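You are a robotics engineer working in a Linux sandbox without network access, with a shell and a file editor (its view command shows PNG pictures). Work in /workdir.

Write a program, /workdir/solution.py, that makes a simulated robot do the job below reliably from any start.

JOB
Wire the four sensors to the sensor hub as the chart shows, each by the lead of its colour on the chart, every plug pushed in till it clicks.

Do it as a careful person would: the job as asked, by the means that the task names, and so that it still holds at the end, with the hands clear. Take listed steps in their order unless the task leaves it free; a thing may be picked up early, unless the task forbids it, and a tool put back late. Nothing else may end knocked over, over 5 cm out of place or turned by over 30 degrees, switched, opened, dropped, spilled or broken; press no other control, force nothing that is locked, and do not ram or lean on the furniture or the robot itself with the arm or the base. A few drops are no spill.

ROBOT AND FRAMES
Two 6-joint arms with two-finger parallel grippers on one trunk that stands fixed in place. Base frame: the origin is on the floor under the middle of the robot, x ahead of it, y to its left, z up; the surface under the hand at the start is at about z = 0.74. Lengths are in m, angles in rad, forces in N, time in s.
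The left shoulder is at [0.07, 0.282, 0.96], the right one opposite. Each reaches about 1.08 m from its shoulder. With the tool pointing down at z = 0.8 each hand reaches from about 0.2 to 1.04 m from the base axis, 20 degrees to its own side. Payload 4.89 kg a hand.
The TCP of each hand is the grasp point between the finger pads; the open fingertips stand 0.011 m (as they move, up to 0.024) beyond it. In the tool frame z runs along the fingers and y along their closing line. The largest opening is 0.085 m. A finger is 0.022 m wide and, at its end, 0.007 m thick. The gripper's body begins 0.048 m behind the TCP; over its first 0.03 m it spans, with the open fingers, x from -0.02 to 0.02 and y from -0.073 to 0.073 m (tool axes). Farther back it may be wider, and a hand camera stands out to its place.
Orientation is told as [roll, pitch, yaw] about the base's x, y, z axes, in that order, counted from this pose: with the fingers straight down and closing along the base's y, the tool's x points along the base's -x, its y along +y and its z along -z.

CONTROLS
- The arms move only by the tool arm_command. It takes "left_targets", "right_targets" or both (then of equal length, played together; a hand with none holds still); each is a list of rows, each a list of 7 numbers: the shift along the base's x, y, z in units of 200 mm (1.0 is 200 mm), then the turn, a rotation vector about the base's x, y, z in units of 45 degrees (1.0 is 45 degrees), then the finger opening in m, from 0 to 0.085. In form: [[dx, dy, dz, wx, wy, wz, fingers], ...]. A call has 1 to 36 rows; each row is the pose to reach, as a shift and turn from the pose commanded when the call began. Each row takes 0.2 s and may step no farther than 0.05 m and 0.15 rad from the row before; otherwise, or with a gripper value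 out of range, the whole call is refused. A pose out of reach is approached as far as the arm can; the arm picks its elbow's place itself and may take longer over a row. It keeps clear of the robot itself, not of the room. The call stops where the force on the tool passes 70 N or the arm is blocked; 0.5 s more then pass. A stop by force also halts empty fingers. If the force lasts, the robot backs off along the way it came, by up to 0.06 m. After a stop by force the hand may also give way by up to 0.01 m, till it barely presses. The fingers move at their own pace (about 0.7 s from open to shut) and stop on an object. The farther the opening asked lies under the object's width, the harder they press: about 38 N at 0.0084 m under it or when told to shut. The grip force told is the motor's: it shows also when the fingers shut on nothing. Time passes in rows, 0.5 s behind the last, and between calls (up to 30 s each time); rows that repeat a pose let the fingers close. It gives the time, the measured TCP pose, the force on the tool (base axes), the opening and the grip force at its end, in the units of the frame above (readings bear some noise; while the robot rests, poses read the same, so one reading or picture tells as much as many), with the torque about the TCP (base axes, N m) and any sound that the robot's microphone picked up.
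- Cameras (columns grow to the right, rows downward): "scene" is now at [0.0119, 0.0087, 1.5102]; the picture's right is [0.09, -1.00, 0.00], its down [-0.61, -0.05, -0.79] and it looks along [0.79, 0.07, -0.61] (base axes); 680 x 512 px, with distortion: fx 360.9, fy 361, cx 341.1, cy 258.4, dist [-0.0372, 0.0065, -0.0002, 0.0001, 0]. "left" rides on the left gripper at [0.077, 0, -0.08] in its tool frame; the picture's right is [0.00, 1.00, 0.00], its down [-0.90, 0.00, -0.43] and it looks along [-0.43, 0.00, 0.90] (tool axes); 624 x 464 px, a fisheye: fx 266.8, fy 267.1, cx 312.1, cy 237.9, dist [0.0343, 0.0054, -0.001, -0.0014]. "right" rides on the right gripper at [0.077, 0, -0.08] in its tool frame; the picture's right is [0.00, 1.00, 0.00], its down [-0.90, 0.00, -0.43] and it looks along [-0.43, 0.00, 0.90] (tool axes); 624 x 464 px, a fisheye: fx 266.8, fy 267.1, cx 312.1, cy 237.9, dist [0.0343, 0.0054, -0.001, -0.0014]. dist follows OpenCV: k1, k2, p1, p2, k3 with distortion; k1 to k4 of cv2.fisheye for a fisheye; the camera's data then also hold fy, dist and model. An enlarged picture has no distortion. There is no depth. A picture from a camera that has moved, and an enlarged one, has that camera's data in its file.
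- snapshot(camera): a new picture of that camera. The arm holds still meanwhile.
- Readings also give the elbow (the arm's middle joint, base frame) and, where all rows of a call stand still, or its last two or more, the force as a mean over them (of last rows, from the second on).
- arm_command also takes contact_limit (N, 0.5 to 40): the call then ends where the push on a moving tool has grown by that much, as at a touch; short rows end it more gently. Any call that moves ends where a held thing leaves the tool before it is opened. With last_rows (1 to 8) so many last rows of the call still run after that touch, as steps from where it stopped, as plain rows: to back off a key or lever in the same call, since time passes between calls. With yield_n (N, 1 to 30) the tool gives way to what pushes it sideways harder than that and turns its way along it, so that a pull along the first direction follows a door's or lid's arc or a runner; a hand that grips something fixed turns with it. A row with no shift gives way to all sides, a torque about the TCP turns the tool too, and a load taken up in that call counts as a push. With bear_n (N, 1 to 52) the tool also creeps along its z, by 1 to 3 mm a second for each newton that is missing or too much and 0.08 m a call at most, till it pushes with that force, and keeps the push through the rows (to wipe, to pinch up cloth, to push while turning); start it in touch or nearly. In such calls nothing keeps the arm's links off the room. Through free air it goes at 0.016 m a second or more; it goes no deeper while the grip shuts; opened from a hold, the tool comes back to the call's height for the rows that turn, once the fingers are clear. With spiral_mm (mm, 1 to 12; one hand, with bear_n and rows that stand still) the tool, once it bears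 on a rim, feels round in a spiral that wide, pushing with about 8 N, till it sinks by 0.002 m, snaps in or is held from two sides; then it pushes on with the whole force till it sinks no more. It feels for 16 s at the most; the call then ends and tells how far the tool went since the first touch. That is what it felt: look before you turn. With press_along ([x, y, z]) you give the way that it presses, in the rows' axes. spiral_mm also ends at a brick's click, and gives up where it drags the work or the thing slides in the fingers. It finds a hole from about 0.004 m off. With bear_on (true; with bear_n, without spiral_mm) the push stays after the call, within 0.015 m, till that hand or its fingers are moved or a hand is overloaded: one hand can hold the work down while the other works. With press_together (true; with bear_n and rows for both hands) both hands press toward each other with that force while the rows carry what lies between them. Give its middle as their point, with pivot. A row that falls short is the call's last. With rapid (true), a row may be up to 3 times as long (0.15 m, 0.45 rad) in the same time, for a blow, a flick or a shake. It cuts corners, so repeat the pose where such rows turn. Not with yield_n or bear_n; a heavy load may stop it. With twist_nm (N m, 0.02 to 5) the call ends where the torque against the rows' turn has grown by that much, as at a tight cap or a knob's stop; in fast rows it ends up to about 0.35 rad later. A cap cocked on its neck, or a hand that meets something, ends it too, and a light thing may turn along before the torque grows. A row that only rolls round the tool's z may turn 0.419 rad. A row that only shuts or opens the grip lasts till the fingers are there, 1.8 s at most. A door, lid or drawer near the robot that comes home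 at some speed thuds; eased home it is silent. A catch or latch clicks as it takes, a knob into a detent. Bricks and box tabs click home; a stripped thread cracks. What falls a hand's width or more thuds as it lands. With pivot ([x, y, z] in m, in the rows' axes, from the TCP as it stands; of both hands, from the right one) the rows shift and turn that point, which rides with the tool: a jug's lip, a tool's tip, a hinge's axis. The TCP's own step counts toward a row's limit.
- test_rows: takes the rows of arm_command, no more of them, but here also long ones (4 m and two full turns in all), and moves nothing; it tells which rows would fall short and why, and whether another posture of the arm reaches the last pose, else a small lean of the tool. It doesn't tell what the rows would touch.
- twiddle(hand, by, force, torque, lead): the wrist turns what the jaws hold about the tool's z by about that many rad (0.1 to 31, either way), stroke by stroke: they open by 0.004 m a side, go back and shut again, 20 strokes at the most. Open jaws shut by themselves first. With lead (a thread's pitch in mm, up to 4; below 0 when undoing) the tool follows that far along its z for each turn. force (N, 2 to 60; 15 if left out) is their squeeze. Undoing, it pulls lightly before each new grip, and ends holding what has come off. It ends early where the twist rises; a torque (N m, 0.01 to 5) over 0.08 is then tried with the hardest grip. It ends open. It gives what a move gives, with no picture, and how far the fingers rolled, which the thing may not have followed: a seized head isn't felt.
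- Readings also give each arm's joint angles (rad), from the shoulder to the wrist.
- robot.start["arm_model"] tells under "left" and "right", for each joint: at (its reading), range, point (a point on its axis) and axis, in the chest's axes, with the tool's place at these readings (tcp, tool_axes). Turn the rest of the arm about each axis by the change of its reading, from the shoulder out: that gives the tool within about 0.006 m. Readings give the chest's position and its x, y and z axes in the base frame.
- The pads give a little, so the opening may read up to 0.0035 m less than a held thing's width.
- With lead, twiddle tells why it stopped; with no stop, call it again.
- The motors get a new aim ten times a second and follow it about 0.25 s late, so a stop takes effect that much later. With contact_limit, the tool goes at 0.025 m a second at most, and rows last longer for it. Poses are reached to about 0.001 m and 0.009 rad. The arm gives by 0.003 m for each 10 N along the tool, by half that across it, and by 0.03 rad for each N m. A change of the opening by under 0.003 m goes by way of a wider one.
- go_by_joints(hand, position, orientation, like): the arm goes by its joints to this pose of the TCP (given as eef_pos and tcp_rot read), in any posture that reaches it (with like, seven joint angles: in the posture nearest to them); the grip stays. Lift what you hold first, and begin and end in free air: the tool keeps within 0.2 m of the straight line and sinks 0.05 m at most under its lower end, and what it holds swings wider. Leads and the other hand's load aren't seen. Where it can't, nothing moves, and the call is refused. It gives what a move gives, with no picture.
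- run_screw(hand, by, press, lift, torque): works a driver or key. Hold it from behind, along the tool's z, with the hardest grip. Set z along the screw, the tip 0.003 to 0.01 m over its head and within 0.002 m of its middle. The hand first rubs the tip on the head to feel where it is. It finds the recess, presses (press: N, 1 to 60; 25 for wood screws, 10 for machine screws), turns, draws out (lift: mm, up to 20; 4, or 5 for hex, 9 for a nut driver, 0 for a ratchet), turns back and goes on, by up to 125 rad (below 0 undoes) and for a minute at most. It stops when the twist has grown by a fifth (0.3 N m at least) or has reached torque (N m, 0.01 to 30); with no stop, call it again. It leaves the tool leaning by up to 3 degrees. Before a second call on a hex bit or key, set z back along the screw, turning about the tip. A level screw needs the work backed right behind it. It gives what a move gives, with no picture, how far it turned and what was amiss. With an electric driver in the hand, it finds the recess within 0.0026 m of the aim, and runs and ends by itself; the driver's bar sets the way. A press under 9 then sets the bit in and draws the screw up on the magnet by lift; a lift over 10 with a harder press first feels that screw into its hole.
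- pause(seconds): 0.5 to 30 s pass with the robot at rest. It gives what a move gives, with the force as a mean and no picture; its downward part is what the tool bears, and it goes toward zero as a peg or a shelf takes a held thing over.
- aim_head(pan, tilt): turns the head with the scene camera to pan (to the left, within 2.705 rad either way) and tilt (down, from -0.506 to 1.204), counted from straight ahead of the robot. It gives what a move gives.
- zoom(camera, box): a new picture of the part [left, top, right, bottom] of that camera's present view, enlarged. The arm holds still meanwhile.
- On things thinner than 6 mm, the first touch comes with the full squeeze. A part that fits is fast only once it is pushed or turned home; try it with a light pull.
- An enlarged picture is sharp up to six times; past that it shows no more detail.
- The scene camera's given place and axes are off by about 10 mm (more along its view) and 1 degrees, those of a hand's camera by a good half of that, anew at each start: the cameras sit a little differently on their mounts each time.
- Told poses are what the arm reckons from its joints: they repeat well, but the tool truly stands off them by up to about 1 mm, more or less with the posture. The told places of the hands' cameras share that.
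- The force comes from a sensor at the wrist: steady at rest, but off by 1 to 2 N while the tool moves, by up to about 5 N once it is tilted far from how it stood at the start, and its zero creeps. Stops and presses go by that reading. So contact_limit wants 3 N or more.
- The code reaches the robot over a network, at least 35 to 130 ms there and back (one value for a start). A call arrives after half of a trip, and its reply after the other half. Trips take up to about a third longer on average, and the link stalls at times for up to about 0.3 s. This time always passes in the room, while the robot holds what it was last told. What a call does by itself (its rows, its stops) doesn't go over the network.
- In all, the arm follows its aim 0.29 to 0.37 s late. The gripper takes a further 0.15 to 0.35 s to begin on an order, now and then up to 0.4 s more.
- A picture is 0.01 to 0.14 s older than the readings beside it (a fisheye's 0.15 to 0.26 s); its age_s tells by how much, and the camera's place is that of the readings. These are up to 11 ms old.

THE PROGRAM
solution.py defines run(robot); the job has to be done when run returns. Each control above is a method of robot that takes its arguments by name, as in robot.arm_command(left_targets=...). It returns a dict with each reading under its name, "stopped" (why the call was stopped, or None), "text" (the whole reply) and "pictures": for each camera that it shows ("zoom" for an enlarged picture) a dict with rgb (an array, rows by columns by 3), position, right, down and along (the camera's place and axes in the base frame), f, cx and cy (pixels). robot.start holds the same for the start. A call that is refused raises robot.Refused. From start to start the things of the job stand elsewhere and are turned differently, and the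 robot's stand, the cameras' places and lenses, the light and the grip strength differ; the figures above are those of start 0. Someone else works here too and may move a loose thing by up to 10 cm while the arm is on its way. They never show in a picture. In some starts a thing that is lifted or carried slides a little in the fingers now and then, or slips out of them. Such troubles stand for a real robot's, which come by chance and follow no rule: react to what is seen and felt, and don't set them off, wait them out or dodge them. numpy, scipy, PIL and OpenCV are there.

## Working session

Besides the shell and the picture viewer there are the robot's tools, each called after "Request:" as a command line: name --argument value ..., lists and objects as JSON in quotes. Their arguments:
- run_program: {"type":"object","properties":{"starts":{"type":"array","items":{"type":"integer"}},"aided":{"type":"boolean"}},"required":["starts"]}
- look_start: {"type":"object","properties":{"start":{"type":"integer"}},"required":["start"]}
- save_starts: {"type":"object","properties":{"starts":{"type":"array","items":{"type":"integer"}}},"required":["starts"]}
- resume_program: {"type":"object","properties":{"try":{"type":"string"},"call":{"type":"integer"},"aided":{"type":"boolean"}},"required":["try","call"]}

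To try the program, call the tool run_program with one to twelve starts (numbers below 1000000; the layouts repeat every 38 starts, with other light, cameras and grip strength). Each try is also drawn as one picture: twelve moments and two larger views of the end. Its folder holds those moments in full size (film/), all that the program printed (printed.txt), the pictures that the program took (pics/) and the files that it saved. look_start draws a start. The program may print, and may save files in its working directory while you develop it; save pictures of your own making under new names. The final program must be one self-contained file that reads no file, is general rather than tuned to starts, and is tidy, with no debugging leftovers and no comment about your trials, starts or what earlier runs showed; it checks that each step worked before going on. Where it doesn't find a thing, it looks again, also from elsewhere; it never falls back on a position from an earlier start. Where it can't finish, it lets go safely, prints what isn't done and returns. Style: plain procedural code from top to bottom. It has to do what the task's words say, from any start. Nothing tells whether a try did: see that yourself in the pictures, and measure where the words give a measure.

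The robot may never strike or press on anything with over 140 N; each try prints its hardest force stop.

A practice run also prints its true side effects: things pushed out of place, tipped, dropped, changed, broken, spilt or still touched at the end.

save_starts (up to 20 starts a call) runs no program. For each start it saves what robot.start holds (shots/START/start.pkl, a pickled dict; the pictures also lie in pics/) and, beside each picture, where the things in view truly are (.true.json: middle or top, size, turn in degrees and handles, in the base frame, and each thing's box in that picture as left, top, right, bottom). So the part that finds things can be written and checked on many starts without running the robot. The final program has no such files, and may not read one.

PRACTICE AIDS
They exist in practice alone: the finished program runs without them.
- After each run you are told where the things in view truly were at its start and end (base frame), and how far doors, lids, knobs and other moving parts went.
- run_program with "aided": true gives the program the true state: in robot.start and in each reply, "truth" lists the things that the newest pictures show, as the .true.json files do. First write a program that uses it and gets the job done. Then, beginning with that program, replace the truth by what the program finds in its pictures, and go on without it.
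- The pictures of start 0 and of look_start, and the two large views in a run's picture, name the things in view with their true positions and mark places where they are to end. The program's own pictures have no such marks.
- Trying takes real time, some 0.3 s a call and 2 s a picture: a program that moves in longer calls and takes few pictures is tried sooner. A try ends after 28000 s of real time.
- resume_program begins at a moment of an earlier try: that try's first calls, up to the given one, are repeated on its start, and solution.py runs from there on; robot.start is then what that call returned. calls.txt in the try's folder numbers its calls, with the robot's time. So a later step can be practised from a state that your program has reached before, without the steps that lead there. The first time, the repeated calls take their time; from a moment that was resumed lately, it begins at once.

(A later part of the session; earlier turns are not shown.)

```bash
cd /workdir && sed -n 1,420p dev/p3.py
```

```text
# ---------------------------------------------------------------------------------------------------- the leads

def seated_pose(rail, socket):
    return from_rail(rail, [0.0005 - COLLAR_END, SOCKETS[socket], 0.0]), direction(rail[3])


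def colour_for(job, socket):
    return next(colour for colour, sockets in job["wiring"].items() if socket in sockets)


def open_sockets(job, colour):
    return [socket for socket in job["wiring"][colour] if socket not in job["seated"]]


def loose_plugs(job, pictures, rail, middle, half_size):
    """The plugs that lie in a rectangle around `middle` and do not sit in a socket."""
    views = [top_view(picture, rail, middle, half_size, LYING_Z) for picture in pictures]
    plugs = []
    for colour in COLOURS:
        fixed = [seated_pose(rail, socket)[0] for socket in job["seated"] if colour_for(job, socket) == colour]
        found = []
        for picture, (points, masks) in zip(pictures, views):
            for score, place, axis in find_plugs(picture, colour, points, masks[colour]):
                sight = unit(place - picture["position"])
                if all(np.linalg.norm(np.cross(point - place, sight)) > 0.011 for point in fixed):
                    found.append((score, place, axis))
        plugs += [{"colour": colour, "middle": place, "axis": axis, "picture": best_view(pictures, place)}
                  for _, place, axis in distinct(found)[:len(open_sockets(job, colour))]]
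    return plugs


def best_view(pictures, point):
    return min(pictures, key=lambda picture: np.abs(project(picture, point) / picture["rgb"].shape[1::-1] - 0.5).max())


def pieces(mask):
    return np.sum(cv2.connectedComponentsWithStats(mask)[2][1:, cv2.CC_STAT_AREA] > 30)


def spread(mask, cells):
    return cv2.dilate(mask, cv2.getStructuringElement(cv2.MORPH_ELLIPSE, (2 * cells + 1,) * 2))


def find_leads(job, plugs, middle, half_size):
    """For each colour: the loose plugs, the places that the lead covers, and the colours of the leads that lie on it."""
    views = [top_view(picture, job["rail"]["scene"], middle, half_size, CABLE_RADIUS) for picture in job["views"]]
    leads, masks = {}, {}
    for colour in COLOURS:
        mask = (np.max([view[1][colour] for view in views], axis=0) > 0.4).astype(np.uint8)
        _, labels, stats, _ = cv2.connectedComponentsWithStats(mask)
        masks[colour] = mask * (stats[labels, cv2.CC_STAT_AREA] > 30)
    cuts = {(colour, other): pieces(masks[colour]) - pieces(masks[colour] | spread(masks[other], 3) & spread(masks[colour], 10))
            for colour, other in itertools.permutations(COLOURS, 2)}
    for colour, mask in masks.items():
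        under = [other for other in COLOURS if other != colour and cuts[colour, other] > max(cuts[other, colour], 0)]
        leads[colour] = {"colour": colour, "plugs": [plug for plug in plugs if plug["colour"] == colour],
                         "places": views[0][0][mask > 0][::5], "under": under}
    return leads


def survey(job):
    """Look over the table with the head camera.  Gives the leads, and forgets plugs that left their sockets."""
    rail = job["rail"]["scene"]
    corners = np.array([[x, y, -SOCKET_HEIGHT] for x in (0.1, -0.34) for y in (-0.25, 0.25)])
    job["views"] = [look(job, "scene", from_rail(rail, corners + [0, y, 0])) for y in (0.42, 0.0, -0.42)]
    for socket in sorted(job["seated"]):
        middle, axis = seated_pose(rail, socket)
        picture = best_view(job["views"], middle)
        points = on_plug(picture, middle, axis, round_plug(np.linspace(-0.008, 0.008, 5), BARREL_RADIUS, (-40, -15, 15, 40)))
        if sample(picture, picture["mask"][colour_for(job, socket)], points).mean() < 0.25:
            job["seated"].remove(socket)
    table = from_rail(rail, [-0.12, 0, 0]), (0.23, TABLE_END + 0.02)
    return find_leads(job, loose_plugs(job, job["views"], rail, *table), *table)


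def trace_cable(picture, colour, start, heading, rail, length):
    """Follow a cable over the table.  Gives points on it, 8 mm apart, and its headings there."""
    image = cv2.GaussianBlur(picture["mask"][colour], (0, 0), 0.0012 * picture["f"] / np.linalg.norm(start - picture["position"]))
    points, headings, point, gap = [], [], start.copy(), 0
    turns = np.linspace(-0.45, 0.45, 19)
    for _ in range(round(length / 0.008)):
        point[2] = max(point[2] - 0.0012, table_height(rail) + CABLE_RADIUS)
        ahead = point + direction(heading + turns)[:, None] * np.array([0.005, 0.008, 0.011, 0.014, 0.017])[:, None]
        scores = sample(picture, image, ahead).mean(1) - 0.4 * turns ** 2
        heading += turns[scores.argmax()]
        point = point + 0.008 * direction(heading)
        gap = gap + 1 if scores.max() < 0.3 else 0
        if gap > 3:
            break
        if not gap:
            points.append(point.copy())
            headings.append(heading)
    return np.reshape(points, (-1, 3)), np.array(headings)


# ---------------------------------------------------------------------------------------------------- planning

def gripper_points(opening):
    """Points on the outside of the gripper, in the tool's frame."""
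    inner = opening / 2
    points = [*itertools.product((0.06, 0.082, 0.103), (-0.016, 0.016), (-0.115, -0.074)),
              *itertools.product((-0.06, -0.045), (-0.02, 0.0, 0.02), (-0.128, -0.082))]
    for height in np.arange(0.0, 0.1, 0.012):
        outer = np.interp(height, (0.0, 0.008, 0.05, 0.096), (inner + 0.007, inner + 0.014, inner + 0.033, 0.067))
        half = 0.011 if height < 0.04 else 0.02
        across = np.linspace(inner, outer, 2 + int((outer - inner) / 0.016))
        points += itertools.product((-half, 0.0, half), np.r_[across, -across], [FINGERTIP - height])
    return np.array(points)


def fixture_clearance(job, rail, points):
    """How far each group of points keeps from the rail, the chart and the seated plugs."""
    plugs = [((-0.04, SOCKETS[socket] - 0.009, -0.009), (0.0, SOCKETS[socket] + 0.009, 0.009)) for socket in job["seated"]]
    x, y, z = np.moveaxis(to_rail(rail, points).astype(np.float32), -1, 0)
    nearest = np.ones_like(x)
    for (x0, y0, z0), (x1, y1, z1) in FIXTURES + plugs:
        nearest = np.minimum(nearest, np.maximum.reduce([x0 - x, x - x1, y0 - y, y - y1, z0 - z, z - z1]))
    return nearest.min(-1)


def plug_clearance(plugs, points):
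    """How far each group of points keeps from some loose plugs."""
    nearest = np.ones(points.shape[:-2])
    for plug in plugs:
        offsets = points - plug["middle"]
        along = np.clip(offsets @ plug["axis"], -0.008, COLLAR_END)
        nearest = np.minimum(nearest, np.linalg.norm(offsets - along[..., None] * plug["axis"], axis=-1).min(-1) - BARREL_RADIUS)
    return nearest


def spine_of(plug, rail):
    """Places along a plug and the first stretch of its cable: points, headings, radii and lengths from the middle."""
    lengths = np.array([0.012, 0.006, 0.0, -0.006, -0.012, -0.018])
    points = plug["middle"] + lengths[:, None] * plug["axis"]
    heading = heading_of(plug["axis"])
    cable, headings = trace_cable(plug["picture"], plug["colour"], plug["middle"] + RELIEF_END * plug["axis"], heading + np.pi, rail, 0.2)
    return (np.r_[points, cable], np.r_[lengths * 0 + heading, headings - np.pi], np.r_[lengths * 0 + BARREL_RADIUS, headings * 0 + CABLE_RADIUS],
            np.r_[lengths, RELIEF_END - 0.008 * np.arange(1, len(cable) + 1)])


def clutter_image(picture, colour, points, radii):
    """Where the picture shows leads, leaving out the given stretch of the lead of one colour."""
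    own = picture["mask"][colour].copy()
    pixels = np.round(project(picture, points)).astype(int).tolist()
    widths = 2 * (radii + 0.0025) * picture["f"] / np.linalg.norm(points - picture["position"], axis=1)
    for first, second, width in zip(pixels, pixels[1:], widths):
        cv2.line(own, first, second, 0.0, int(width) + 1)
    return np.max([own] + [picture["mask"][other] for other in COLOURS if other != colour], axis=0)


def rate_grasps(job, rail, picture, clutter, others, points, axes, radius, opening):
    """The TCP's places for taking the lead at `points` with the given tool axes, and how awkward each grasp is."""
    corners = np.array([*itertools.product((-0.011, 0.011), (-opening / 2 - 0.007, opening / 2 + 0.007), [FINGERTIP])])
    drop = -(axes[:, 2] @ corners.T).min(1)
    depth = np.maximum((table_height(rail) + drop - points[:, 2]) / -axes[:, 2, 2], FINGERTIP - 0.008)
    positions = points - depth[:, None] * axes[:, :, 2]
    shape = gripper_points(opening)
    body = positions[:, None] + shape @ axes.transpose(0, 2, 1)
    hard = np.minimum(fixture_clearance(job, rail, body), fixture_clearance(job, rail, body - HOVER * axes[:, None, :, 2]))
    soft = plug_clearance(others, body[:, shape[:, 2] > 0.005])
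    cost = 20.0 * (hard < 0.001) + 0.8 * np.clip(1 - hard / 0.006, 0, 1) + 5.0 * (soft < -0.002) + np.clip(0.6 - soft / 0.005, 0, 1)
    cost += 400 * np.maximum(min(0.005, radius) - (FINGERTIP - depth), 0) + 20.0 * (depth > FINGERTIP - 0.0008)
    level = unit(axes.transpose(0, 2, 1)[:, :2] * [1, 1, 0])
    for low, high, height, weight in ((0.0, radius, 2 * radius, 16.0), (radius + 0.002, opening / 2 + 0.008, CABLE_RADIUS, 8.0)):
        across = np.linspace(low, high, 5)
        spots = points[:, None] + np.array([*itertools.product(np.linspace(-0.013, 0.013, 9), np.r_[across, -across])]) @ level
        spots[..., 2] = table_height(rail) + height
        cost += weight * sample(picture, clutter, spots).mean(1)
    return positions, cost


def grasp_choices(job, rail, plug, others, least_lean):
    """Ways to take a plug, least awkward first.  With a lean they hold it ready for a socket; without, they only move it."""
    proper = least_lean is not None
    points, headings, radii, lengths = spine_of(plug, rail)
    clutter = clutter_image(plug["picture"], plug["colour"], points, radii)
    others = [other for other in others if 0.012 < np.linalg.norm(other["middle"] - plug["middle"]) < 0.3]
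    rise = np.arcsin(plug["axis"][2])
    if proper:
        points, lengths = plug["middle"] + np.outer([0.0, -0.004], plug["axis"]), np.array([0.0, -0.004])
        groups = [((0, 1), (0, -0.2, 0.2, -0.4, 0.4), (least_lean + rise, least_lean + rise + 0.15), np.linspace(-0.3, 0.3, 9), opening) for opening in (0.028, 0.022)]
    else:
        cable = range(8, len(points), 2)
        groups = [(range(6), (0, -0.4, 0.4, np.pi), (0.0,), np.linspace(-0.4, 0.4, 9), opening) for opening in (0.028, 0.022)]
        groups += [(cable, (0, np.pi), (0.0,), (0.0, -0.1, 0.1), 0.014)] * (len(cable) > 0)
    choices = []
    for *values, opening in groups:
        place, twist, lean, roll = np.array([*itertools.product(*values)]).T
        place = place.astype(int)
        axes = tool_axes(headings[place] + twist, np.maximum(lean, 0.0), roll)
        positions, cost = rate_grasps(job, rail, plug["picture"], clutter, others, points[place], axes, radii[place[0]], opening)
        cost += 1.2 * np.abs(np.sin(twist)) + 0.5 * np.abs(roll) + 0.5 * (lean - lean.min()) + 0.2 * (opening == 0.022)
        cost += (40 if proper else 10) * np.abs(lengths[place])
        choices += [{"cost": cost[k], "position": positions[k], "axes": axes[k], "opening": opening, "length": lengths[place[k]],
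                     "point": points[place[k]], "proper": proper} for k in np.flatnonzero(cost < 15)]
    return sorted(choices, key=lambda grasp: grasp["cost"])


def hover_pose(grasp):
    return grasp["position"] - HOVER * grasp["axes"][:, 2], grasp["axes"]


def best_grasp(choices, hand):
    """The first of the choices that the hand can reach."""
    reachable = (grasp for grasp in choices[:150] if in_reach(hand, grasp["position"], grasp["axes"]) and in_reach(hand, *hover_pose(grasp)))
    return next(reachable, {"cost": np.inf})


def lean_for(job, hand, socket):
    """The least lean of the tool with which a hand reaches a socket, or None."""
    rail = job["rail"][hand]
    for lean in np.arange(LEAN, 0.51, 0.05):
        axes = tool_axes(rail[3], lean)
        if in_reach(hand, seated_pose(rail, socket)[0] + 0.003 * direction(rail[3]) - 0.016 * axes[:, 2], axes):
            return lean
    return None


def setbacks_near(job, colour, places, radius):
    """How often taking a lead has failed near each of the places."""
    return sum(np.linalg.norm(places - spot, axis=-1) < radius for other, spot in job["setbacks"] if other == colour)


def grasp_for(job, rail, hand, plug, plugs, socket):
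    """The best grasp that holds a plug ready for a socket or, if that is too awkward, the best one to move it."""
    lean = lean_for(job, hand, socket)
    setbacks = setbacks_near(job, plug["colour"], plug["middle"], 0.025)
    grasp = best_grasp(grasp_choices(job, rail, plug, plugs, lean), hand)
    if lean is not None and grasp["cost"] + 0.5 * setbacks > AWKWARD:
        grasp = best_grasp(grasp_choices(job, rail, plug, plugs, None), hand)
    return dict(grasp, cost=grasp["cost"] + setbacks + 3.0 * (not grasp.get("proper")))


def choose_plug(job, lead, plugs):
    """The plug of a lead to take next, the hand for it and the socket it is meant for; or None."""
    rail, steps = job["rail"]["scene"], []
    for plug, hand, socket in itertools.product(lead["plugs"], SIDE, open_sockets(job, lead["colour"])):
        y = to_rail(rail, plug["middle"])[1]
        cost = grasp_for(job, rail, hand, plug, plugs, socket)["cost"] + 3 * (lean_for(job, hand, socket) or LEAN)
        steps.append((cost + 15 * abs(y - SOCKETS[socket]) - 0.3 * SIDE[hand] * (y + SOCKETS[socket]), plug, hand, socket))
    cost, *step = min(steps, key=lambda step: step[0], default=[np.inf])
    return step if np.isfinite(cost) else None


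def ends_of(job, lead):
    """Where a lead's plugs are known to be, loose or seated."""
    seated = [seated_pose(job["rail"]["scene"], socket)[0] for socket in job["wiring"][lead["colour"]] if socket in job["seated"]]
    return np.reshape([plug["middle"] for plug in lead["plugs"]] + seated, (-1, 3))


def bend_of(job, lead, places):
    """The one of the places that lies farthest from the lead's plugs."""
    distances = np.linalg.norm(places[:, None] - ends_of(job, lead), axis=2).min(1, initial=HALF_LEAD + 0.03)
    return places[np.argmax(distances * (distances < HALF_LEAD + 0.02))]


def cable_grasps(job, rail, picture, lead, plugs, middle):
    """Ways to take a lead by its cable near the bend, which lies about at `middle`; least awkward first."""
    points, masks = top_view(picture, rail, middle, (0.13, 0.13), CABLE_RADIUS)
    on_cable = cv2.GaussianBlur(masks[lead["colour"]], (0, 0), 1.0) > 0.7
    places = points[::3, ::3][on_cable[::3, ::3]]
    if len(places) < 10:
        return []
    bend = bend_of(job, lead, places)
    places = places[(to_rail(rail, places)[:, 0] > TABLE_FRONT + 0.003) & (np.linalg.norm(places - bend, axis=1) < 0.13)]
    if len(places) == 0:
        return []
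    own = picture["mask"][lead["colour"]]
    headings = np.arange(-18, 18) * np.pi / 36
    lines = places[:, None, None] + direction(headings)[:, None] * np.linspace(-0.011, 0.011, 12)[:, None]
    fits = sample(picture, cv2.GaussianBlur(own, (0, 0), 0.001 * picture["f"] / np.linalg.norm(middle - picture["position"])), lines).mean(-1)
    places, headings, fits = np.tile(places, (2, 1)), np.r_[headings[fits.argmax(1)], headings[fits.argmax(1)] + np.pi], np.tile(fits.max(1), 2)
    axes, opening = tool_axes(headings), 0.018
    clutter = np.max([picture["mask"][other] for other in COLOURS if other != lead["colour"]], axis=0)
    positions, cost = rate_grasps(job, rail, picture, clutter, plugs, places, axes, CABLE_RADIUS, opening)
    tips = np.array([*itertools.product((-0.012, 0.0, 0.012), (-0.016, -0.012, -0.008, 0.008, 0.012, 0.016))])
    offsets = np.maximum(np.linalg.norm(places - bend, axis=1), np.linalg.norm(places - middle, axis=1) - 0.025)
    cost += 8 * sample(picture, own, places[:, None] + tips @ axes.transpose(0, 2, 1)[:, :2]).mean(1) + 1.5 * (1 - fits) + 25 * offsets
    cost += setbacks_near(job, lead["colour"], places, 0.01)
    return [{"cost": cost[k], "position": positions[k], "axes": axes[k], "opening": opening, "length": -HALF_LEAD, "point": places[k],
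             "offset": offsets[k], "bend": bend, "proper": False} for k in np.argsort(cost) if cost[k] < 15]


def reaching(hand, point, axes):
    """The pose that holds the fingertips at a point, tilted outward as far as the arm's reach demands; or None."""
    for tilt in np.arange(0.0, 0.85, 0.05):
        tilted = Rotation.from_rotvec(-tilt * direction(arm_heading(hand, point) + np.pi / 2)).as_matrix() @ axes
        if in_reach(hand, point - (FINGERTIP - CABLE_RADIUS) * tilted[:, 2], tilted):
            return point - (FINGERTIP - CABLE_RADIUS) * tilted[:, 2], tilted
    return None


def carrying_path(job, hand, lead, grasp, lane):
    """The stages, each with its length of step, that lift a lead by its bend and lay it along a lane; or None.

    The hand arcs over the plugs, lifts them slowly so that they do not swing, carries them, and lets them touch down
    pointing at the rail while it draws back and keeps the cable taut."""
    rail = job["rail"][hand]
    hang = HALF_LEAD + grasp["offset"]
    along = (ends_of(job, lead).mean(0) - grasp["bend"]) * [1, 1, 0]
    lifted = grasp["point"] + along + (hang + (0.1 if job["seated"] else 0.05)) * UP
    arrived = np.r_[from_rail(rail, [-0.1, lane, 0])[:2], lifted[2]]
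    turned = Rotation.from_euler("z", rail[3] - heading_of(along)).as_matrix() @ grasp["axes"]
    spin = tool_angles(hand, arrived, turned)[2] - tool_angles(hand, lifted, grasp["axes"])[2]
    landing = 0.075 if abs(lane) > (FRONT_LANE + INNER_LANE) / 2 else -0.035
    arc = [grasp["point"] + (1 - np.cos(a)) * along + (0.21 - grasp["offset"]) * np.sin(a) * UP for a in (0.4, 0.8, 1.2, 1.57)]
    slope = [from_rail(rail, [landing - hang * back, lane, hang * up + CABLE_RADIUS - SOCKET_HEIGHT])
             for back, up in ((0.0, 1.12), (0.0, 1.0), (0.3, 0.92), (0.52, 0.84), (0.86, 0.5), (1.0, 0.12), (1.03, 0.025))]
    stages = [([(point, 0.0) for point in arc], 0.02), ([(lifted, 0.0)], 0.004),
              ([(lifted + share * (arrived - lifted), share * spin) for share in np.linspace(0.2, 1, 5)] + [(slope[0], spin)], 0.025),
              ([(point, spin) for point in slope[1:4]], 0.008), ([(point, spin) for point in slope[4:]], 0.02)]
    stages = [([reaching(hand, point, Rotation.from_euler("z", turn).as_matrix() @ grasp["axes"]) for point, turn in way], step)
              for way, step in stages]
    return None if any(pose is None for path, _ in stages for pose in path) else stages


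def choose_lane(job, hand, lead, grasp, leads, wanted):
    """The clear lane in the hand's reach that is nearest to the wanted one: its cost and the way to carry the lead there."""
    others = np.concatenate([other["places"] for other in leads.values() if other is not lead])
    taken = to_rail(job["rail"]["scene"], others)[:, 1]
    lanes = np.r_[wanted, np.linspace(-0.3, 0.3, 31)]
    costs = np.abs(lanes - wanted)
    costs[1:] += 6 * np.maximum(0.06 - np.abs(lanes[1:, None] - taken).min(1, initial=1.0), 0)
    for k in np.argsort(costs):
        stages = carrying_path(job, hand, lead, grasp, lanes[k])
        if stages:
            return costs[k], stages
    return np.inf, None


def is_loose(job, colour):
    return len(open_sockets(job, colour)) == 2


def between_sockets(job, colour):
    return np.mean([SOCKETS[socket] for socket in job["wiring"][colour]])


def lane_for(job, colour):
    """Where a lead should lie to be wired: between its sockets, or beside the rail if other cables hang there first."""
    middle = between_sockets(job, colour)
    low, high = sorted(SOCKETS[socket] for socket in job["wiring"][colour])
    earlier = [socket for other in COLOURS if abs(between_sockets(job, other)) > abs(middle) for socket in job["wiring"][other]]
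    return SIDE_LANE * np.sign(middle) if any(low < SOCKETS[socket] < high for socket in [*earlier, *job["seated"]]) else middle


def choose_carry(job, leads):
    """The next lead to carry and the lane for it, or None when all lie ready on the side of their sockets.

    Upper leads go first.  One that has to change sides waits beside the rail till the other side is clear."""
    lanes = {colour: np.median(to_rail(job["rail"]["scene"], lead["places"])[:, 1]) for colour, lead in leads.items()
             if is_loose(job, colour) and lead["plugs"] and len(lead["places"]) and job["carries"].count(colour) < MOST_CARRIES}
    strays = [colour for colour, y in lanes.items() if abs(y - job["laid"].get(colour, np.inf)) > 0.15]
    unready = [colour for colour, y in lanes.items() if colour in strays or y * lane_for(job, colour) < 0]
    carries = []
    for colour in unready:
        lane = lane_for(job, colour)
        waits = abs(lane) < RAIL_END and any(lanes[other] * lane > 0 for other in strays if other != colour)
        side = np.sign(lanes[colour] if waits else lane)
        neighbours = [other for other, y in lanes.items() if y * side > 0 and other != colour]
        followers = sum(other in strays for other in neighbours)
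        if any(lanes[other] * side > INNER_LANE for other in neighbours) and (waits or abs(lane) > RAIL_END):
            lane = side * (INNER_LANE if waits else FRONT_LANE)
        elif waits or abs(lane) > RAIL_END:
            lane = side * (OUTER_LANE if followers else SIDE_LANE)
        if colour in strays or not waits:
            carries.append((sum(other in unready for other in leads[colour]["under"]), waits, followers, colour, lane))
    return (leads[min(carries)[3]], min(carries)[4]) if carries else None


def choose_resting_pose(job, hand, plug, grasp, plugs, socket):
    """The tool pose that lays a held lead down with its plug in the clear, in reach of a hand that serves the socket."""
    rail = job["rail"]["scene"]
    limp = grasp["length"] < RELIEF_END
    turns = (0.0,) if limp else (0.0, -0.5, 0.5, -1.0, 1.0, -1.6, 1.6)
    x, y, turn = np.array([*itertools.product(np.arange(-0.155, -0.07, 0.015), np.arange(-0.5, 0.51, 0.02), turns)]).T
    middles = from_rail(rail, np.stack([x, y, 0 * x + LYING_Z - SOCKET_HEIGHT], -1))
    axes = tool_axes(heading_of(plug["axis"]) + turn, LEAN)
    others = [other for other in plugs if np.linalg.norm(other["middle"] - plug["middle"]) > 0.012]
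    positions, cost = np.zeros_like(middles), np.zeros(len(x))
    for picture, part in zip(job["views"], (y > 0.21, np.abs(y) <= 0.21, y < -0.21)):
        points, _, radii, _ = spine_of(dict(plug, picture=picture), rail)
        clutter = clutter_image(picture, plug["colour"], points, radii)
        positions[part], cost[part] = rate_grasps(job, rail, picture, clutter, others, middles[part], axes[part], BARREL_RADIUS, 0.04)
    shift = np.linalg.norm(middles - plug["middle"], axis=1)
    for seated in job["seated"]:
        cost += np.clip(1.5 - np.abs(y - SOCKETS[seated]) / 0.05, 0, 1) * np.clip((x + 0.17) / 0.04, 0, 1.5)
    cost += 6 * shift + 2.0 * (shift < 0.035) + 0.3 * np.abs(turn) + 0.3 * np.abs(wrap(heading_of(plug["axis"]) + turn - rail[3]))
    for k in np.argsort(cost):
        spin = Rotation.from_euler("z", turn[k]).as_matrix()
        pose = middles[k] + spin @ (grasp["position"] - plug["middle"]), spin @ grasp["axes"]
        pose[0][2] = grasp["position"][2] - max(grasp["point"][2] - table_height(rail) - LYING_Z - 0.002, 0)
        spare = [positions[k] - 0.04 * SIDE[taker] * np.array([0, 1, 0]) for taker in SIDE]
        if (in_reach(hand, *pose) and fixture_clearance(job, rail, pose[0] + gripper_points(0.03) @ pose[1].T) > 0.005
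                and any(in_reach(taker, place, axes[k]) for taker, place in zip(SIDE, spare) if lean_for(job, taker, socket))):
            return pose
    return grasp["position"], grasp["axes"]


# ---------------------------------------------------------------------------------------------------- handling

def look_from_above(job, hand, point, radius):
    """Bring the hand's camera over a point of the table.  Gives its picture, or None where it cannot get there."""
    rail = job["rail"][hand]
    now = heading_of(-hand_pose(job, hand)[1][:, 0])
    for elevation, turn in itertools.product((1.5, 1.3, 1.1), (0.0, -0.8, 0.8, -1.6, 1.6, 2.4)):
        position, axes = camera_pose(point, now + SIDE[hand] * turn, 1.55 - elevation, elevation, 0.25)
        if in_reach(hand, position, axes) and fixture_clearance(job, rail, position + gripper_points(WIDE_OPEN) @ axes.T) > 0.012:
            if move(job, hand, [(position, axes)], WIDE_OPEN, rest=2):
                return look(job, hand, point + radius * direction(np.arange(8) * np.pi / 4))
    return None


def search_for_plugs(job, lead):
    """Look for a lead's plugs from above with the hands' cameras, first where its cable shows.  Gives those found."""
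    spots = from_rail(job["rail"]["scene"], [[-0.11, y, -SOCKET_HEIGHT] for y in np.linspace(-0.5, 0.5, 6)])
    distances = np.linalg.norm(spots[:, None] - lead["places"], axis=2).min(1, initial=1.0)
    for spot in spots[np.argsort(distances)][:3 if len(lead["places"]) else None]:
```

```bash
cd /workdir && sed -n 420,1000p dev/p3.py
```

```text
    for spot in spots[np.argsort(distances)][:3 if len(lead["places"]) else None]:
        hand = "left" if spot[1] > 0 else "right"
        picture = look_from_above(job, hand, spot, 0.17)
        plugs = loose_plugs(job, [picture], job["rail"][hand], spot, (0.16, 0.16)) if picture else []
        park(job, hand)
        if any(plug["colour"] == lead["colour"] for plug in plugs):
            return [plug for plug in plugs if plug["colour"] == lead["colour"]]
    return []


def look_closely(job, hand, plug, plugs, socket):
    """Measure a plug with the hand's camera.  Gives it, all loose plugs and the best grasp for it, or None."""
    rail = job["rail"][hand]
    for _ in range(3):
        picture, expected = look_from_above(job, hand, plug["middle"], 0.13), plug["middle"]
        near = loose_plugs(job, [picture], rail, expected, (0.12, 0.12)) if picture else []
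        same = [other for other in near if other["colour"] == plug["colour"]]
        if not same:
            return None
        plug = min(same, key=lambda other: np.linalg.norm(other["middle"] - expected))
        if np.linalg.norm(plug["middle"] - expected) < 0.04:
            break
    plug["middle"], plug["axis"], _ = fit_plug(picture, plug["colour"], plug["middle"], plug["axis"], np.array([0.003, 0.003, 0.0015, 0.06, 0.06, 0.1]))
    plugs = near + [other for other in plugs if np.abs(other["middle"] - expected).max() > 0.11]
    grasp = grasp_for(job, rail, hand, plug, plugs, socket)
    return (plug, plugs, grasp) if np.isfinite(grasp["cost"]) else None


def grip(job, hand, opening):
    """Shut or open the fingers where the hand stands.  Gives the opening that they reach."""
    take_note(job, job["robot"].arm_command(**{hand + "_targets": [[0.0] * 6 + [opening]]}))
    return job["now"][hand + "_opening"]


def withdraw(job, hand, opening):
    """Let go and draw the fingers back along their length."""
    grip(job, hand, opening)
    position, axes = hand_pose(job, hand)
    move(job, hand, [(position - 0.03 * axes[:, 2], axes), (position - 0.09 * axes[:, 2], axes)], opening, step=0.025, rest=1)


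def take(job, hand, grasp):
    """Go down around the lead till the fingertips touch, and shut.  Tells whether the fingers hold what they should."""
    position, axes, opening = grasp["position"], grasp["axes"], grasp["opening"]
    if not move(job, hand, [hover_pose(grasp), (position - 0.02 * axes[:, 2], axes)], opening, step=0.025, rest=1):
        return False
    move(job, hand, [(position + 0.003 * axes[:, 2], axes)], opening, step=0.004, contact_limit=3.5)
    short = (position - hand_pose(job, hand)[0]) @ axes[:, 2]
    thin = grasp["length"] < RELIEF_END
    if short > (0.007 if thin else 0.0055):
        return False
    move(job, hand, [(position - (short + (0.0004 if thin else 0.0012)) * axes[:, 2], axes)], opening)
    low, high = (0.001, 0.01) if thin else (0.0135, 0.017) if grasp["proper"] else (0.004, 0.018)
    return low < grip(job, hand, SHUT) < high


def holds(job, hand):
    return job["now"][hand + "_opening"] > 0.012


def measure_held(job, hand, colour, held, also=()):
    """Look at the plug in the fingers.  Gives the picture, and the plug's middle and axis in the tool's frame or None."""
    position, axes = hand_pose(job, hand)
    middle, axis = position + axes @ held[0], axes @ held[1]
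    frame = [middle + length * axis + side * axes[:, 1] for length in (-0.035, 0.035) for side in (-0.018, 0.018)]
    picture = look(job, hand, [*frame, *also])
    middle, axis, fit = fit_plug(picture, colour, middle, axis, np.array([0.0025, 0.0008, 0.002, 0.02, 0.1, 0.02]), axes, held=True)
    return picture, (((middle - position) @ axes, axis @ axes) if fit > 0.45 else None)


def pose_for(rail, held, pin):
    """The tool pose that holds the plug square to the sockets with the tip of its pin at `pin`."""
    axes = tool_axes(rail[3], np.clip(np.arctan2(held[1][2], -held[1][0]), 0.1, 0.7))
    return pin - axes @ (held[0] + PIN_END * held[1]), axes


def push_home(job, hand, rail, search):
    """Press the held plug along the sockets' axis, feeling for the hole if asked to.  Tells whether it clicked."""
    del job["sounds"][:]
    options = {"spiral_mm": 5.0} if search else {}
    take_note(job, job["robot"].arm_command(**{hand + "_targets": [[0.0] * 6 + [SHUT]] * 7}, bear_n=22.0,
                                            press_along=direction(rail[3]).tolist(), **options))
    return job["sounds"][-1:] == ["snap"]


def plug_in(job, hand, plug, socket):
    """Carry the held plug to its socket and push it in till it clicks.  Tells whether it did."""
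    rail = job["rail"][hand]
    inward, hole = direction(rail[3]), socket_place(rail, socket)
    position, axes = hand_pose(job, hand)
    held = (plug["middle"] - position) @ axes * [1, 0, 1], unit(plug["axis"] @ axes * [1, 0, 1])
    way = [(position - HOVER * axes[:, 2], axes), pose_for(rail, held, hole - 0.042 * inward + 0.06 * UP)]
    if not (move(job, hand, way, SHUT, step=0.025) and holds(job, hand)):
        return False
    for attempt in range(4):
        if not (move(job, hand, [pose_for(rail, held, hole - 0.03 * inward)], SHUT, step=0.02, rest=2) and holds(job, hand)):
            return False
        picture, held = measure_held(job, hand, plug["colour"], held, [hole + 0.014 * UP])
        if held is None:
            return False
        pixel = find_circle(picture, rail, hole, HOLE_RADIUS, 0.003)
        aim = hole if pixel is None else on_plane(picture, pixel, hole, inward)
        if not move(job, hand, [pose_for(rail, held, aim - gap * inward) for gap in (0.02, 0.003)], SHUT, step=0.01, rest=1):
            return False
        if push_home(job, hand, rail, search=attempt % 2 == 1):
            return True
        position, axes = hand_pose(job, hand)
        move(job, hand, [(position - 0.015 * inward, axes)], SHUT, step=0.005)
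    return False


def lay_down(job, hand, pose, lift):
    """Carry what the hand holds to a pose on the table, `lift` above it on the way, and let go."""
    position, axes = hand_pose(job, hand)
    way = [(position - 0.004 * axes[:, 2], axes), (pose[0] + (lift + 0.004) * UP, pose[1])]
    move(job, hand, way, SHUT, step=0.015)
    position, axes = hand_pose(job, hand)
    move(job, hand, [(np.r_[position[:2], pose[0][2] + 0.001], axes)], SHUT, step=0.005, contact_limit=4.0)
    withdraw(job, hand, 0.026)


def draw_in(job, hand, lead, grasp):
    """Drag a lead by its cable to the middle of the table, when its bend or a plug hangs over the edge or is covered."""
    rail = job["rail"][hand]
    point, end = to_rail(rail, [grasp["point"], ends_of(job, lead).mean(0)])
    length = np.linalg.norm(point - end) + (0.05 if is_loose(job, lead["colour"]) else -0.04)
    outward = np.sign(point[1] - end[1]) if abs(end[1]) < RAIL_END else -np.sign(end[1])
    goal = np.array([-0.12, end[1] + outward * np.sqrt(max(length ** 2 - (end[0] + 0.12) ** 2, 0)), 0.006 - SOCKET_HEIGHT])
    goal[1] = np.clip(goal[1], -OUTER_LANE, OUTER_LANE)
    spin = Rotation.from_euler("z", heading_of(goal - end) - heading_of(point - end)).as_matrix()
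    pose = reaching(hand, from_rail(rail, goal), spin @ grasp["axes"])
    if pose and take(job, hand, grasp):
        lay_down(job, hand, pose, 0.04)
    elif pose:
        withdraw(job, hand, grasp["opening"])


def carry_lead(job, hand, lead, leads, lane):
    """Take a loose lead by its bend, lift it clear and lay it along a lane.  Tells whether it was laid.

    Without a lane, or where the bend cannot be taken, the lead is only drawn in."""
    rail = job["rail"][hand]
    plugs = [plug for other in leads.values() for plug in other["plugs"]]
    bend = bend_of(job, lead, lead["places"])
    picture = look_from_above(job, hand, bend, 0.13)
    grasp = best_grasp(cable_grasps(job, rail, picture, lead, plugs, bend) if picture else [], hand)
    if not np.isfinite(grasp["cost"]):
        return False
    job["setbacks"].append((lead["colour"], grasp["point"]))
    if lane is None or grasp["offset"] > (0.04 if abs(lane) > FRONT_LANE else 0.02) + 0.01 * job["carries"].count(lead["colour"]):
        draw_in(job, hand, lead, grasp)
        return False
    stages = choose_lane(job, hand, lead, grasp, leads, lane)[1]
    if stages is None:
        return False
    laid = take(job, hand, grasp)
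    for path, step in stages:
        if laid:
            move(job, hand, path, SHUT, step=step, smooth=True)
            laid = job["now"][hand + "_opening"] > 0.001
    withdraw(job, hand, grasp["opening"])
    return laid


def hand_for_carry(job, lead, leads, lane):
    """The hand that can take a lead by its bend and bring it nearest to a lane."""
    rail, bend = job["rail"]["scene"], bend_of(job, lead, lead["places"])
    choices = cable_grasps(job, rail, best_view(job["views"], bend), lead, [], bend)
    costs = {}
    for hand in SIDE:
        grasp = best_grasp(choices, hand)
        miss = choose_lane(job, hand, lead, grasp, leads, lane)[0] if lane is not None and np.isfinite(grasp["cost"]) else 0
        costs[hand] = min(grasp["cost"], 20) + 10 * miss - SIDE[hand] * bend[1]
    return min(costs, key=costs.get)


def wire_one_plug(job, plugs, plug, hand, socket):
    """Take a plug and seat it, or first move it to where it can be taken properly."""
    seen = look_closely(job, hand, plug, plugs, socket)
    job["setbacks"].append((plug["colour"], plug["middle"]))
    if seen is None:
        return
    plug, plugs, grasp = seen
    resting = choose_resting_pose(job, hand, plug, grasp, plugs, socket)
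    if not take(job, hand, grasp):
        withdraw(job, hand, grasp["opening"])
    elif not grasp["proper"]:
        lay_down(job, hand, resting, 0.006)
    elif plug_in(job, hand, plug, socket):
        job["seated"].add(socket)
        withdraw(job, hand, RELEASE_OPEN)
    elif holds(job, hand):
        lay_down(job, hand, resting, 0.05)
    else:
        withdraw(job, hand, RELEASE_OPEN)


def do_next_step(job, leads, pending):
    """Carry a lead to its lane, or seat one plug, or bring a plug that cannot be found or taken into the open."""
    carry = choose_carry(job, leads) if all(is_loose(job, colour) for colour in pending) else None
    lead, lane = carry or (leads[pending[0]], None)
    if not carry:
        lead["plugs"] = lead["plugs"] or search_for_plugs(job, lead)
        plugs = [plug for other in leads.values() for plug in other["plugs"]]
        step = choose_plug(job, lead, plugs)
        if step:
            wire_one_plug(job, plugs, *step)
            return
    if len(lead["places"]) == 0 or len(ends_of(job, lead)) == 0 or job["carries"].count(lead["colour"]) > MOST_CARRIES + 2:
        job["given up"].add(lead["colour"])
        return
    job["carries"].append(lead["colour"])
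    if carry_lead(job, hand_for_carry(job, lead, leads, lane), lead, leads, lane):
        job["laid"][lead["colour"]] = lane


def run(robot):
    job = {"robot": robot, "now": robot.start, "sounds": [], "rail": {}, "seated": set(), "setbacks": [], "laid": {},
           "carries": [], "given up": set(), "fix": {camera: np.zeros(6) for camera in ("scene", "left", "right")}}
    for hand in SIDE:
        park(job, hand)
    job["wiring"] = find_rail_and_chart(job)
    if job["wiring"] is None:
        print("Not done: nothing is wired, because the hub or the chart could not be made out.")
        return
    if not all([calibrate_hand(job, hand) for hand in SIDE]):
        print("Not done: nothing is wired, because a hand's camera could not make out the sockets.")
        return
    rail = (job["rail"]["left"] + job["rail"]["right"]) / 2
    job["rail"]["scene"], job["fix"]["scene"], _ = fit_rail(job["head sightings"], rail, [1e-4] * 4, [0.008, 0.012])

    for _ in range(MOST_STEPS):
        leads = survey(job)
        pending = [colour for colour in COLOURS if open_sockets(job, colour) and colour not in job["given up"]]
        if not pending:
            break
        do_next_step(job, leads, sorted(pending, key=lambda colour: (is_loose(job, colour), -abs(between_sockets(job, colour)))))
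        for hand in SIDE:
            park(job, hand)

    for colour in COLOURS:
        for socket in open_sockets(job, colour):
            print("Not done: the %s lead is not plugged into %s." % (colour, socket))
```

```bash
cd /workdir && ls runs | tail -40; cat dev/sv.py; cat dev/dbg.py; cat dev/mkx.py; cat dev/x4.py; ls dev shots | head -120
```

```text
013_start3
013_start33
014_start0
014_start1
014_start2
014_start26
014_start3
014_start33
015_start41
015_start42
015_start44
015_start45
015_start48
015_start50
015_start52
015_start54
015_start67
015_start70
015_start73
015_start75
016_start54
017_start54
018_start54
019_start54
020_start54
021_start54
022_start45
023_start46
023_start47
023_start49
023_start51
023_start57
023_start60
023_start62
023_start66
023_start69
023_start72
023_start74
023_start92
024_start49
import sys; sys.path.insert(0,'/workdir/dev')
from common import *
# usage: sv.py run start[:a-b] ...
fs=[];lab=[]
for a in sys.argv[2:]:
    k,_,r=a.partition(':'); f=sorted(glob.glob('/workdir/runs/%03d_start%s/sv*.jpg'%(int(sys.argv[1]),k)))
    idx=range(len(f))
    if r: idx=[i-1 for p in r.split(',') for i in range(int(p.split('-')[0]),int(p.split('-')[-1])+1) if i<=len(f)]
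    fs+=[f[i] for i in idx]; lab+=['%s:%d'%(k,i+1) for i in idx]
sheet(fs,'/workdir/v/a.png',3,660,labels=lab)


# ======================= development only
import pickle, time, traceback
np.set_printoptions(precision=1, suppress=True, linewidth=220)
_F = open('log.txt', 'w')
_J = {}
_print = print
def LOG(*a):
    j = _J.get('job')
    _print('%6.1f' % (j['now']['time_s'] if j else 0), *a, file=_F, flush=True)
def _r(p):
    return to_rail(_J['job']['rail']['scene'], p) * 1000
def _pl(p):
    return '%s %s h%.0f r%.0f' % (p['colour'], _r(p['middle']).round(), np.degrees(heading_of(p['axis'])), np.degrees(np.arcsin(p['axis'][2])))
def _g(g):
    if 'axes' not in g: return 'none'
    e = np.degrees(Rotation.from_matrix(g['axes'] @ TOOL_DOWN).as_euler('yxz'))
    return '%s c%.2f t%.0f w%.0f lean%.0f roll%.0f h%.0f' % ('PROPER' if g['proper'] else 'move', g['cost'], g['length'] * 1000, g['opening'] * 1000, -e[0], e[1], e[2])
def _st(h):
    n = _J['job']['now']
    return 'tcp %s F %s op %.1f' % (_r(n[h + '_eef_pos']), np.array(n[h + '_wrist_force']), n[h + '_opening'] * 1000)
def _wrap(name, after):
    f = globals()[name]
    def g(*a, **k):
        if a and isinstance(a[0], dict) and 'robot' in a[0]: _J['job'] = a[0]
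        r = f(*a, **k)
        try: after(r, *a, **k)
        except Exception: LOG('logerr', traceback.format_exc())
        return r
    globals()[name] = g
_N = {'pic': 0, 'steps': 0, 'moves': 0, 'carries': 0, 'pushes': 0, 'bad': []}
def _note(r, job, reply):
    if reply.get('heard'): LOG('   heard', reply['heard'])
    if reply.get('stopped') and 'as much as was asked' not in reply['stopped']: LOG('   STOP', reply['stopped'][:150]); _N['bad'].append('stop@%.0f' % reply['time_s'])
    if 'out of reach' in reply.get('text', ''): LOG('   REACH', reply['text'].split('out of reach')[1][30:150]); _N['bad'].append('reach@%.0f' % reply['time_s'])
    if 'thud' in str(reply.get('heard')): _N['bad'].append('thud@%.0f' % reply['time_s'])
    if 'pop' in str(reply.get('heard')): _N['bad'].append('pop@%.0f' % reply['time_s'])
_wrap('take_note', _note)
_wrap('find_rail_and_chart', lambda r, job: LOG('chart', r))
_wrap('calibrate_hand', lambda r, job, h: LOG('cal', h, r, job['rail'][h] * 1000, job['fix'][h] * 1000))
def _sv(leads, job):
    _N['steps'] += 1
    r = [p for l in leads.values() for p in l['plugs']]
    LOG('under', {c: l['under'] for c, l in leads.items() if l['under']})
    LOG('SURVEY', _N['steps'], 'seated', len(job['seated']), '|', '; '.join(_pl(p) for p in r))
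    pickle.dump({k: job[k] for k in ('rail', 'fix', 'wiring', 'seated', 'setbacks', 'laid', 'carries')}, open('job%02d.pkl' % _N['steps'], 'wb'))
    rail = job['rail']['scene']
    G = grid(from_rail(rail, [0, 0, -0.05]), -rail_axes(rail)[:, 1], -rail_axes(rail)[:, 0], np.arange(-0.67, 0.67, 0.001), np.arange(-0.09, 0.35, 0.001))
    a, b, c = [sample(p, p['rgb'], G)[..., ::-1] for p in job['views']]
    im = np.ascontiguousarray(np.hstack([a[:, :460], b[:, 460:880], c[:, 880:]]))
    for p in r:
        q, e = [tuple(int(v) for v in (670 - _r(x)[1], 90 - _r(x)[0])) for x in (p['middle'], p['middle'] + 0.04 * p['axis'])]
        cv2.line(im, q, e, (255, 255, 255), 1)
    cv2.imwrite('sv%02d.jpg' % _N['steps'], im)
_wrap('survey', _sv)
_wrap('choose_plug', lambda r, job, *a: LOG(' choose', r and (_pl(r[0]), r[1], r[2])))
_wrap('choose_carry', lambda r, job, *a: r and LOG(' carry', r[0]['colour'], 'to %.2f' % r[1]))
def _cg(r, job, rail, pic, lead, plugs, middle):
    _J['close'] = bool(plugs)
    if plugs:
        LOG('  cable', _r(middle).round(), r and (_r(r[0]['bend']).round(), _r(r[0]['point']).round(), _g(r[0]), 'off %.0f' % (r[0]['offset'] * 1000)))
        cv2.imwrite('cl%02d.jpg' % _N['steps'], pic['rgb'][::-1, ::-1, ::-1])
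_wrap('cable_grasps', _cg)
_wrap('choose_lane', lambda r, job, h, l, g, *a: _J.get('close') and LOG('  lane', h, '%.2f' % r[0], r[1] and (_r(r[1][-1][0][-1][0]).round(), 'tilt %.1f' % np.arccos(min(1, -r[1][2][0][-1][1][2, 2])))))
def _cl(r, job, h, *a):
    _N['carries'] += 1; LOG(' carried', r, h)
    if not r: _N['bad'].append('carry@%.0f' % job['now']['time_s'])
_wrap('carry_lead', _cl)
_wrap('draw_in', lambda *a: _N['bad'].append('draw'))
_wrap('search_for_plugs', lambda r, *a: _N['bad'].append('search%d' % len(r)))
def _lc(r, job, *a):
    LOG(' close', r and (_pl(r[0]), _g(r[2])))
    if r is None: _N['bad'].append('unseen@%.0f' % job['now']['time_s'])
    else: cv2.imwrite('cl%02d.jpg' % _N['steps'], r[0]['picture']['rgb'][::-1, ::-1, ::-1])
_wrap('look_closely', _lc)
def _tk(r, job, h, g):
    LOG(' take', r, 'short %.1f' % ((g['position'] - hand_pose(job, h)[0]) @ g['axes'][:, 2] * 1000), _st(h))
    if not r: _N['bad'].append('take@%.0f' % job['now']['time_s'])
_wrap('take', _tk)
def _fp(r, pic, colour, m, a, *x, **k):
    LOG('   fit q%.2f' % r[2], (r[0] - m) * 1000)
_wrap('fit_plug', _fp)
def _mh(r, job, h, colour, held, *a):
    f = lambda q: q and '%s lean %.1f' % (q[0] * 1000, np.degrees(np.arctan2(q[1][2], -q[1][0])))
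    LOG('  held', f(held), '->', f(r[1]))
    _N['pic'] += 1; cv2.imwrite('hd%02d_%d.jpg' % (_N['steps'], _N['pic']), r[0]['rgb'][::-1, ::-1, ::-1])
    if 'truth' in job['now']:
        T = job['robot'].snapshot(camera=h)['truth']; p, ax = hand_pose(job, h)
        t = min([t for t in T if 'plug' in t['name']], key=lambda t: np.linalg.norm(np.array(t['centre']) - p))
        est = r[1] and (r[1][0] + 0.0037 * r[1][1]) * 1000
        LOG('  truth centre', (np.array(t['centre']) - p) @ ax * 1000, 'tilt', t['tilt'], 'est', est)
_wrap('measure_held', _mh)
def _fc(r, pic, rail, middle, radius, reach):
    if _N['steps']: LOG('  ring', r is not None and (on_plane(pic, r, middle, direction(rail[3])) - middle) * 1000)
_wrap('find_circle', _fc)
def _ph(r, job, h, *a, **k):
    _N['pushes'] += 1; LOG('  push', r, k, _st(h))
    if not r: _N['bad'].append('push@%.0f' % job['now']['time_s'])
_wrap('push_home', _ph)
def _pi(r, job, h, *a):
    LOG(' plug_in', r, _st(h))
    if not r: _N['bad'].append(('fail@%.0f' if holds(job, h) else 'slip@%.0f') % job['now']['time_s'])
_wrap('plug_in', _pi)
def _ld(r, job, h, pose, *a):
    _N['moves'] += 1; LOG(' laid at', _r(pose[0]))
_wrap('lay_down', _ld)
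_run = run
def run(robot):
    globals()['print'] = LOG
    try: _run(robot)
    except Exception:
        LOG(traceback.format_exc()); _N['bad'].append(traceback.format_exc()[-400:])
    j = _J['job']
    _print('seated', len(j['seated']), 'steps', _N['steps'] - 1, 'carries', _N['carries'], 'moves', _N['moves'], 'pushes', _N['pushes'], 't %.0f' % j['now']['time_s'], *_N['bad'])
import sys,pickle,numpy as np
# usage: mkx.py run start step body.py  -> solution.py = p1+p2+p3+job+body
run,k,n,body=int(sys.argv[1]),sys.argv[2],int(sys.argv[3]),sys.argv[4]
job=pickle.load(open('/workdir/runs/%03d_start%s/job%02d.pkl'%(run,k,n),'rb'))
src=''.join(open('/workdir/dev/%s.py'%f).read() for f in ('p1','p2','p3'))
src+='\nimport pickle,time\nJOB=pickle.loads(%r)\n'%pickle.dumps(job)+open(body).read()
open('/workdir/solution.py','w').write(src); compile(src,'s','exec')
np.set_printoptions(precision=0,suppress=True,linewidth=200)
IMS=[]
def show(job):
    rail=job['rail']['scene']
    job['head']=job.get('head') or job['robot'].snapshot(camera='scene')['pictures']['scene']
    p=look(job,'scene',from_rail(rail,[[x,S*y,-0.054] for x in (0.08,-0.33) for y in (-0.05,0.66)]))
    G=grid(from_rail(rail,[0,0,-0.05]),-rail_axes(rail)[:,1],-rail_axes(rail)[:,0],np.arange(-0.66,0.05,0.0015) if S>0 else np.arange(-0.05,0.66,0.0015),np.arange(-0.08,0.33,0.0015))
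    IMS.append(sample(p,p['rgb'],G)[...,::-1])
def save():
    while len(IMS)%4: IMS.append(IMS[0]*0)
    cv2.imwrite('seq.jpg',np.vstack([np.hstack(IMS[k:k+4]) for k in range(0,len(IMS),4)]))
S=1
def run(robot):
    job=dict(JOB,robot=robot,now=robot.start,sounds=[]); hand='left'; rail=job['rail'][hand]
    p,ax=hand_pose(job,hand); point=p+0.021*ax[:,2]
    ends=np.array([[0.693,0.094,0.748],[0.74,0.109,0.748]])
    grasp={'point':point,'bend':from_rail(rail,[-0.102,0.31,-0.052]),'offset':0.021,'axes':ax}; lead={'colour':'blue','plugs':[{'middle':e} for e in ends]}
    st=carrying_path(job,hand,lead,grasp,-0.2)
    show(job)
    for pose in st[0][0]:
        move(job,hand,[pose],SHUT,step=0.02,smooth=True); show(job)
    p,ax=hand_pose(job,hand); q=st[1][0][0][0]
    for s in (0.33,0.66,1):
        move(job,hand,[(p+s*(q-p),ax)],SHUT,step=0.004); show(job)
    save()
dev:
ba.py
build.sh
col.py
common.py
dbg.py
dbg1.py
e1.py
e2.py
e3.py
ed.py
land.py
lg.sh
lib0.py
mkx.py
p1.py
p2.py
p3.py
prof.py
sv.py
t1.py
t10.py
t11.py
t2.py
t3.py
t4.py
t5.py
t6.py
t7.py
t8.py
t9.py
tri.py
x1.py
x2.py
x3.py
x4.py

shots:
0
1
10
11
12
13
14
15
16
17
18
19
2
20
21
22
23
24
25
26
27
28
29
3
30
31
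32
33
34
35
36
37
4
5
6
7
8
9
```

View /workdir/runs/024_start49/seq.jpg

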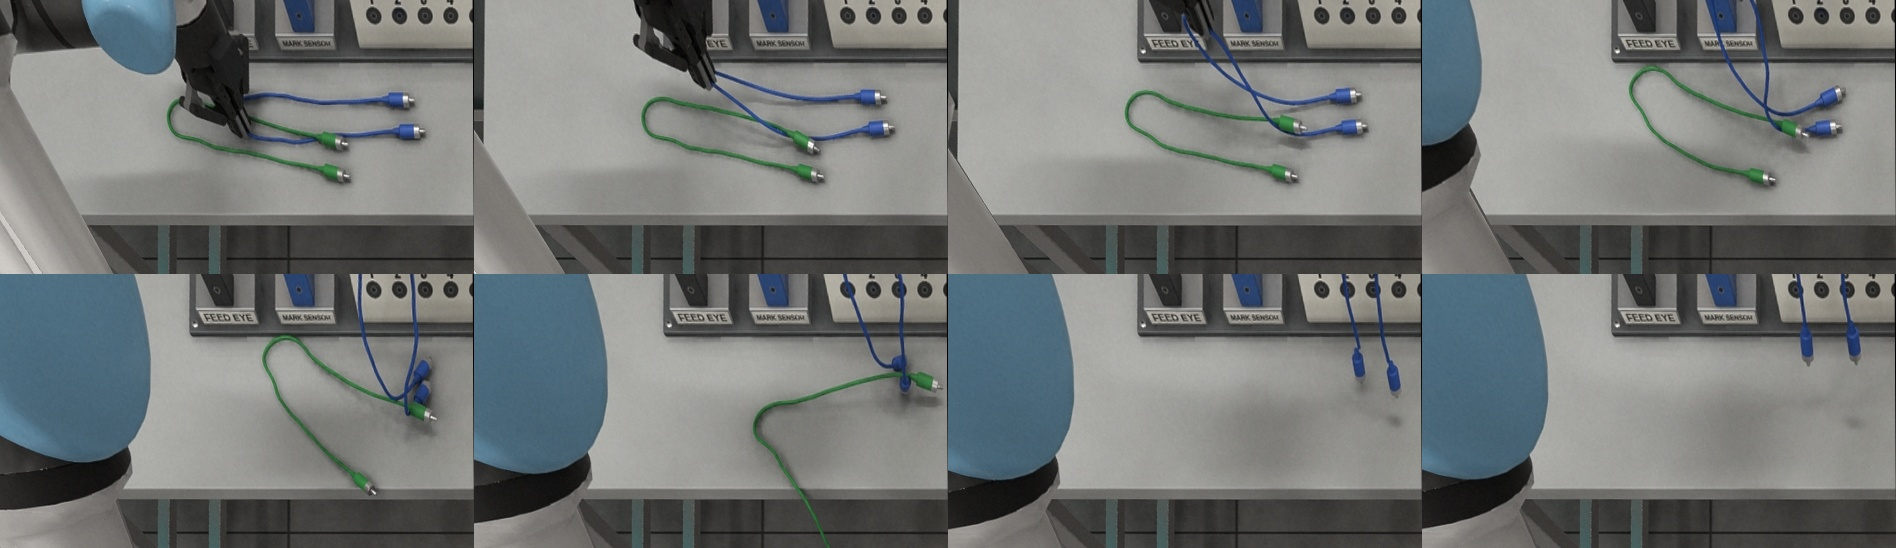

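```bash
cd /workdir && cat dev/common.py; python - <<'E'
import sys; sys.path.insert(0,'/workdir/dev')
from common import *
fs=['runs/015_start41/sv01.jpg','runs/015_start45/sv01.jpg','runs/023_start47/sv01.jpg','runs/023_start49/sv01.jpg','runs/023_start92/sv01.jpg','runs/023_start66/sv01.jpg']
ims=[cv2.imread(f)[60:350,100:1240] for f in fs]
cv2.imwrite('v/a.png',np.vstack(ims))
E
```

```text
import json, cv2, numpy as np, glob, os
def load(path):
    path=path.replace('.png','').replace('.json','')
    p=json.load(open(path+'.json'))
    for k in ('position','right','down','along','dist'):
        if k in p: p[k]=np.array(p[k],float)
    p['rgb']=cv2.imread(path+'.png')[...,::-1].copy()
    return p
def ray(p,u,v):
    d=p['right']*(u-p['cx'])/p['f']+p['down']*(v-p['cy'])/p['f']+p['along']
    return d/np.linalg.norm(d)
def onz(p,u,v,z):
    d=ray(p,u,v); return p['position']+d*(z-p['position'][2])/d[2]
def sheet(paths,out,cols=3,w=600,rot=False,labels=None):
    ims=[]
    for k,f in enumerate(paths):
        im=cv2.imread(f) if isinstance(f,str) else f
        if rot: im=im[::-1,::-1]
        im=cv2.resize(im,(w,int(im.shape[0]*w/im.shape[1])),interpolation=cv2.INTER_AREA)
        im=np.ascontiguousarray(im)
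        cv2.putText(im,labels[k] if labels else (os.path.basename(f)[:-4] if isinstance(f,str) else str(k)),(4,18),0,0.6,(255,0,255),2)
        ims.append(im)
    h=max(i.shape[0] for i in ims)
    ims=[np.vstack([i,np.zeros((h-i.shape[0],w,3),np.uint8)]) for i in ims]
    while len(ims)%cols: ims.append(ims[0]*0)
    cv2.imwrite(out,np.vstack([np.hstack(ims[k:k+cols]) for k in range(0,len(ims),cols)]))
```

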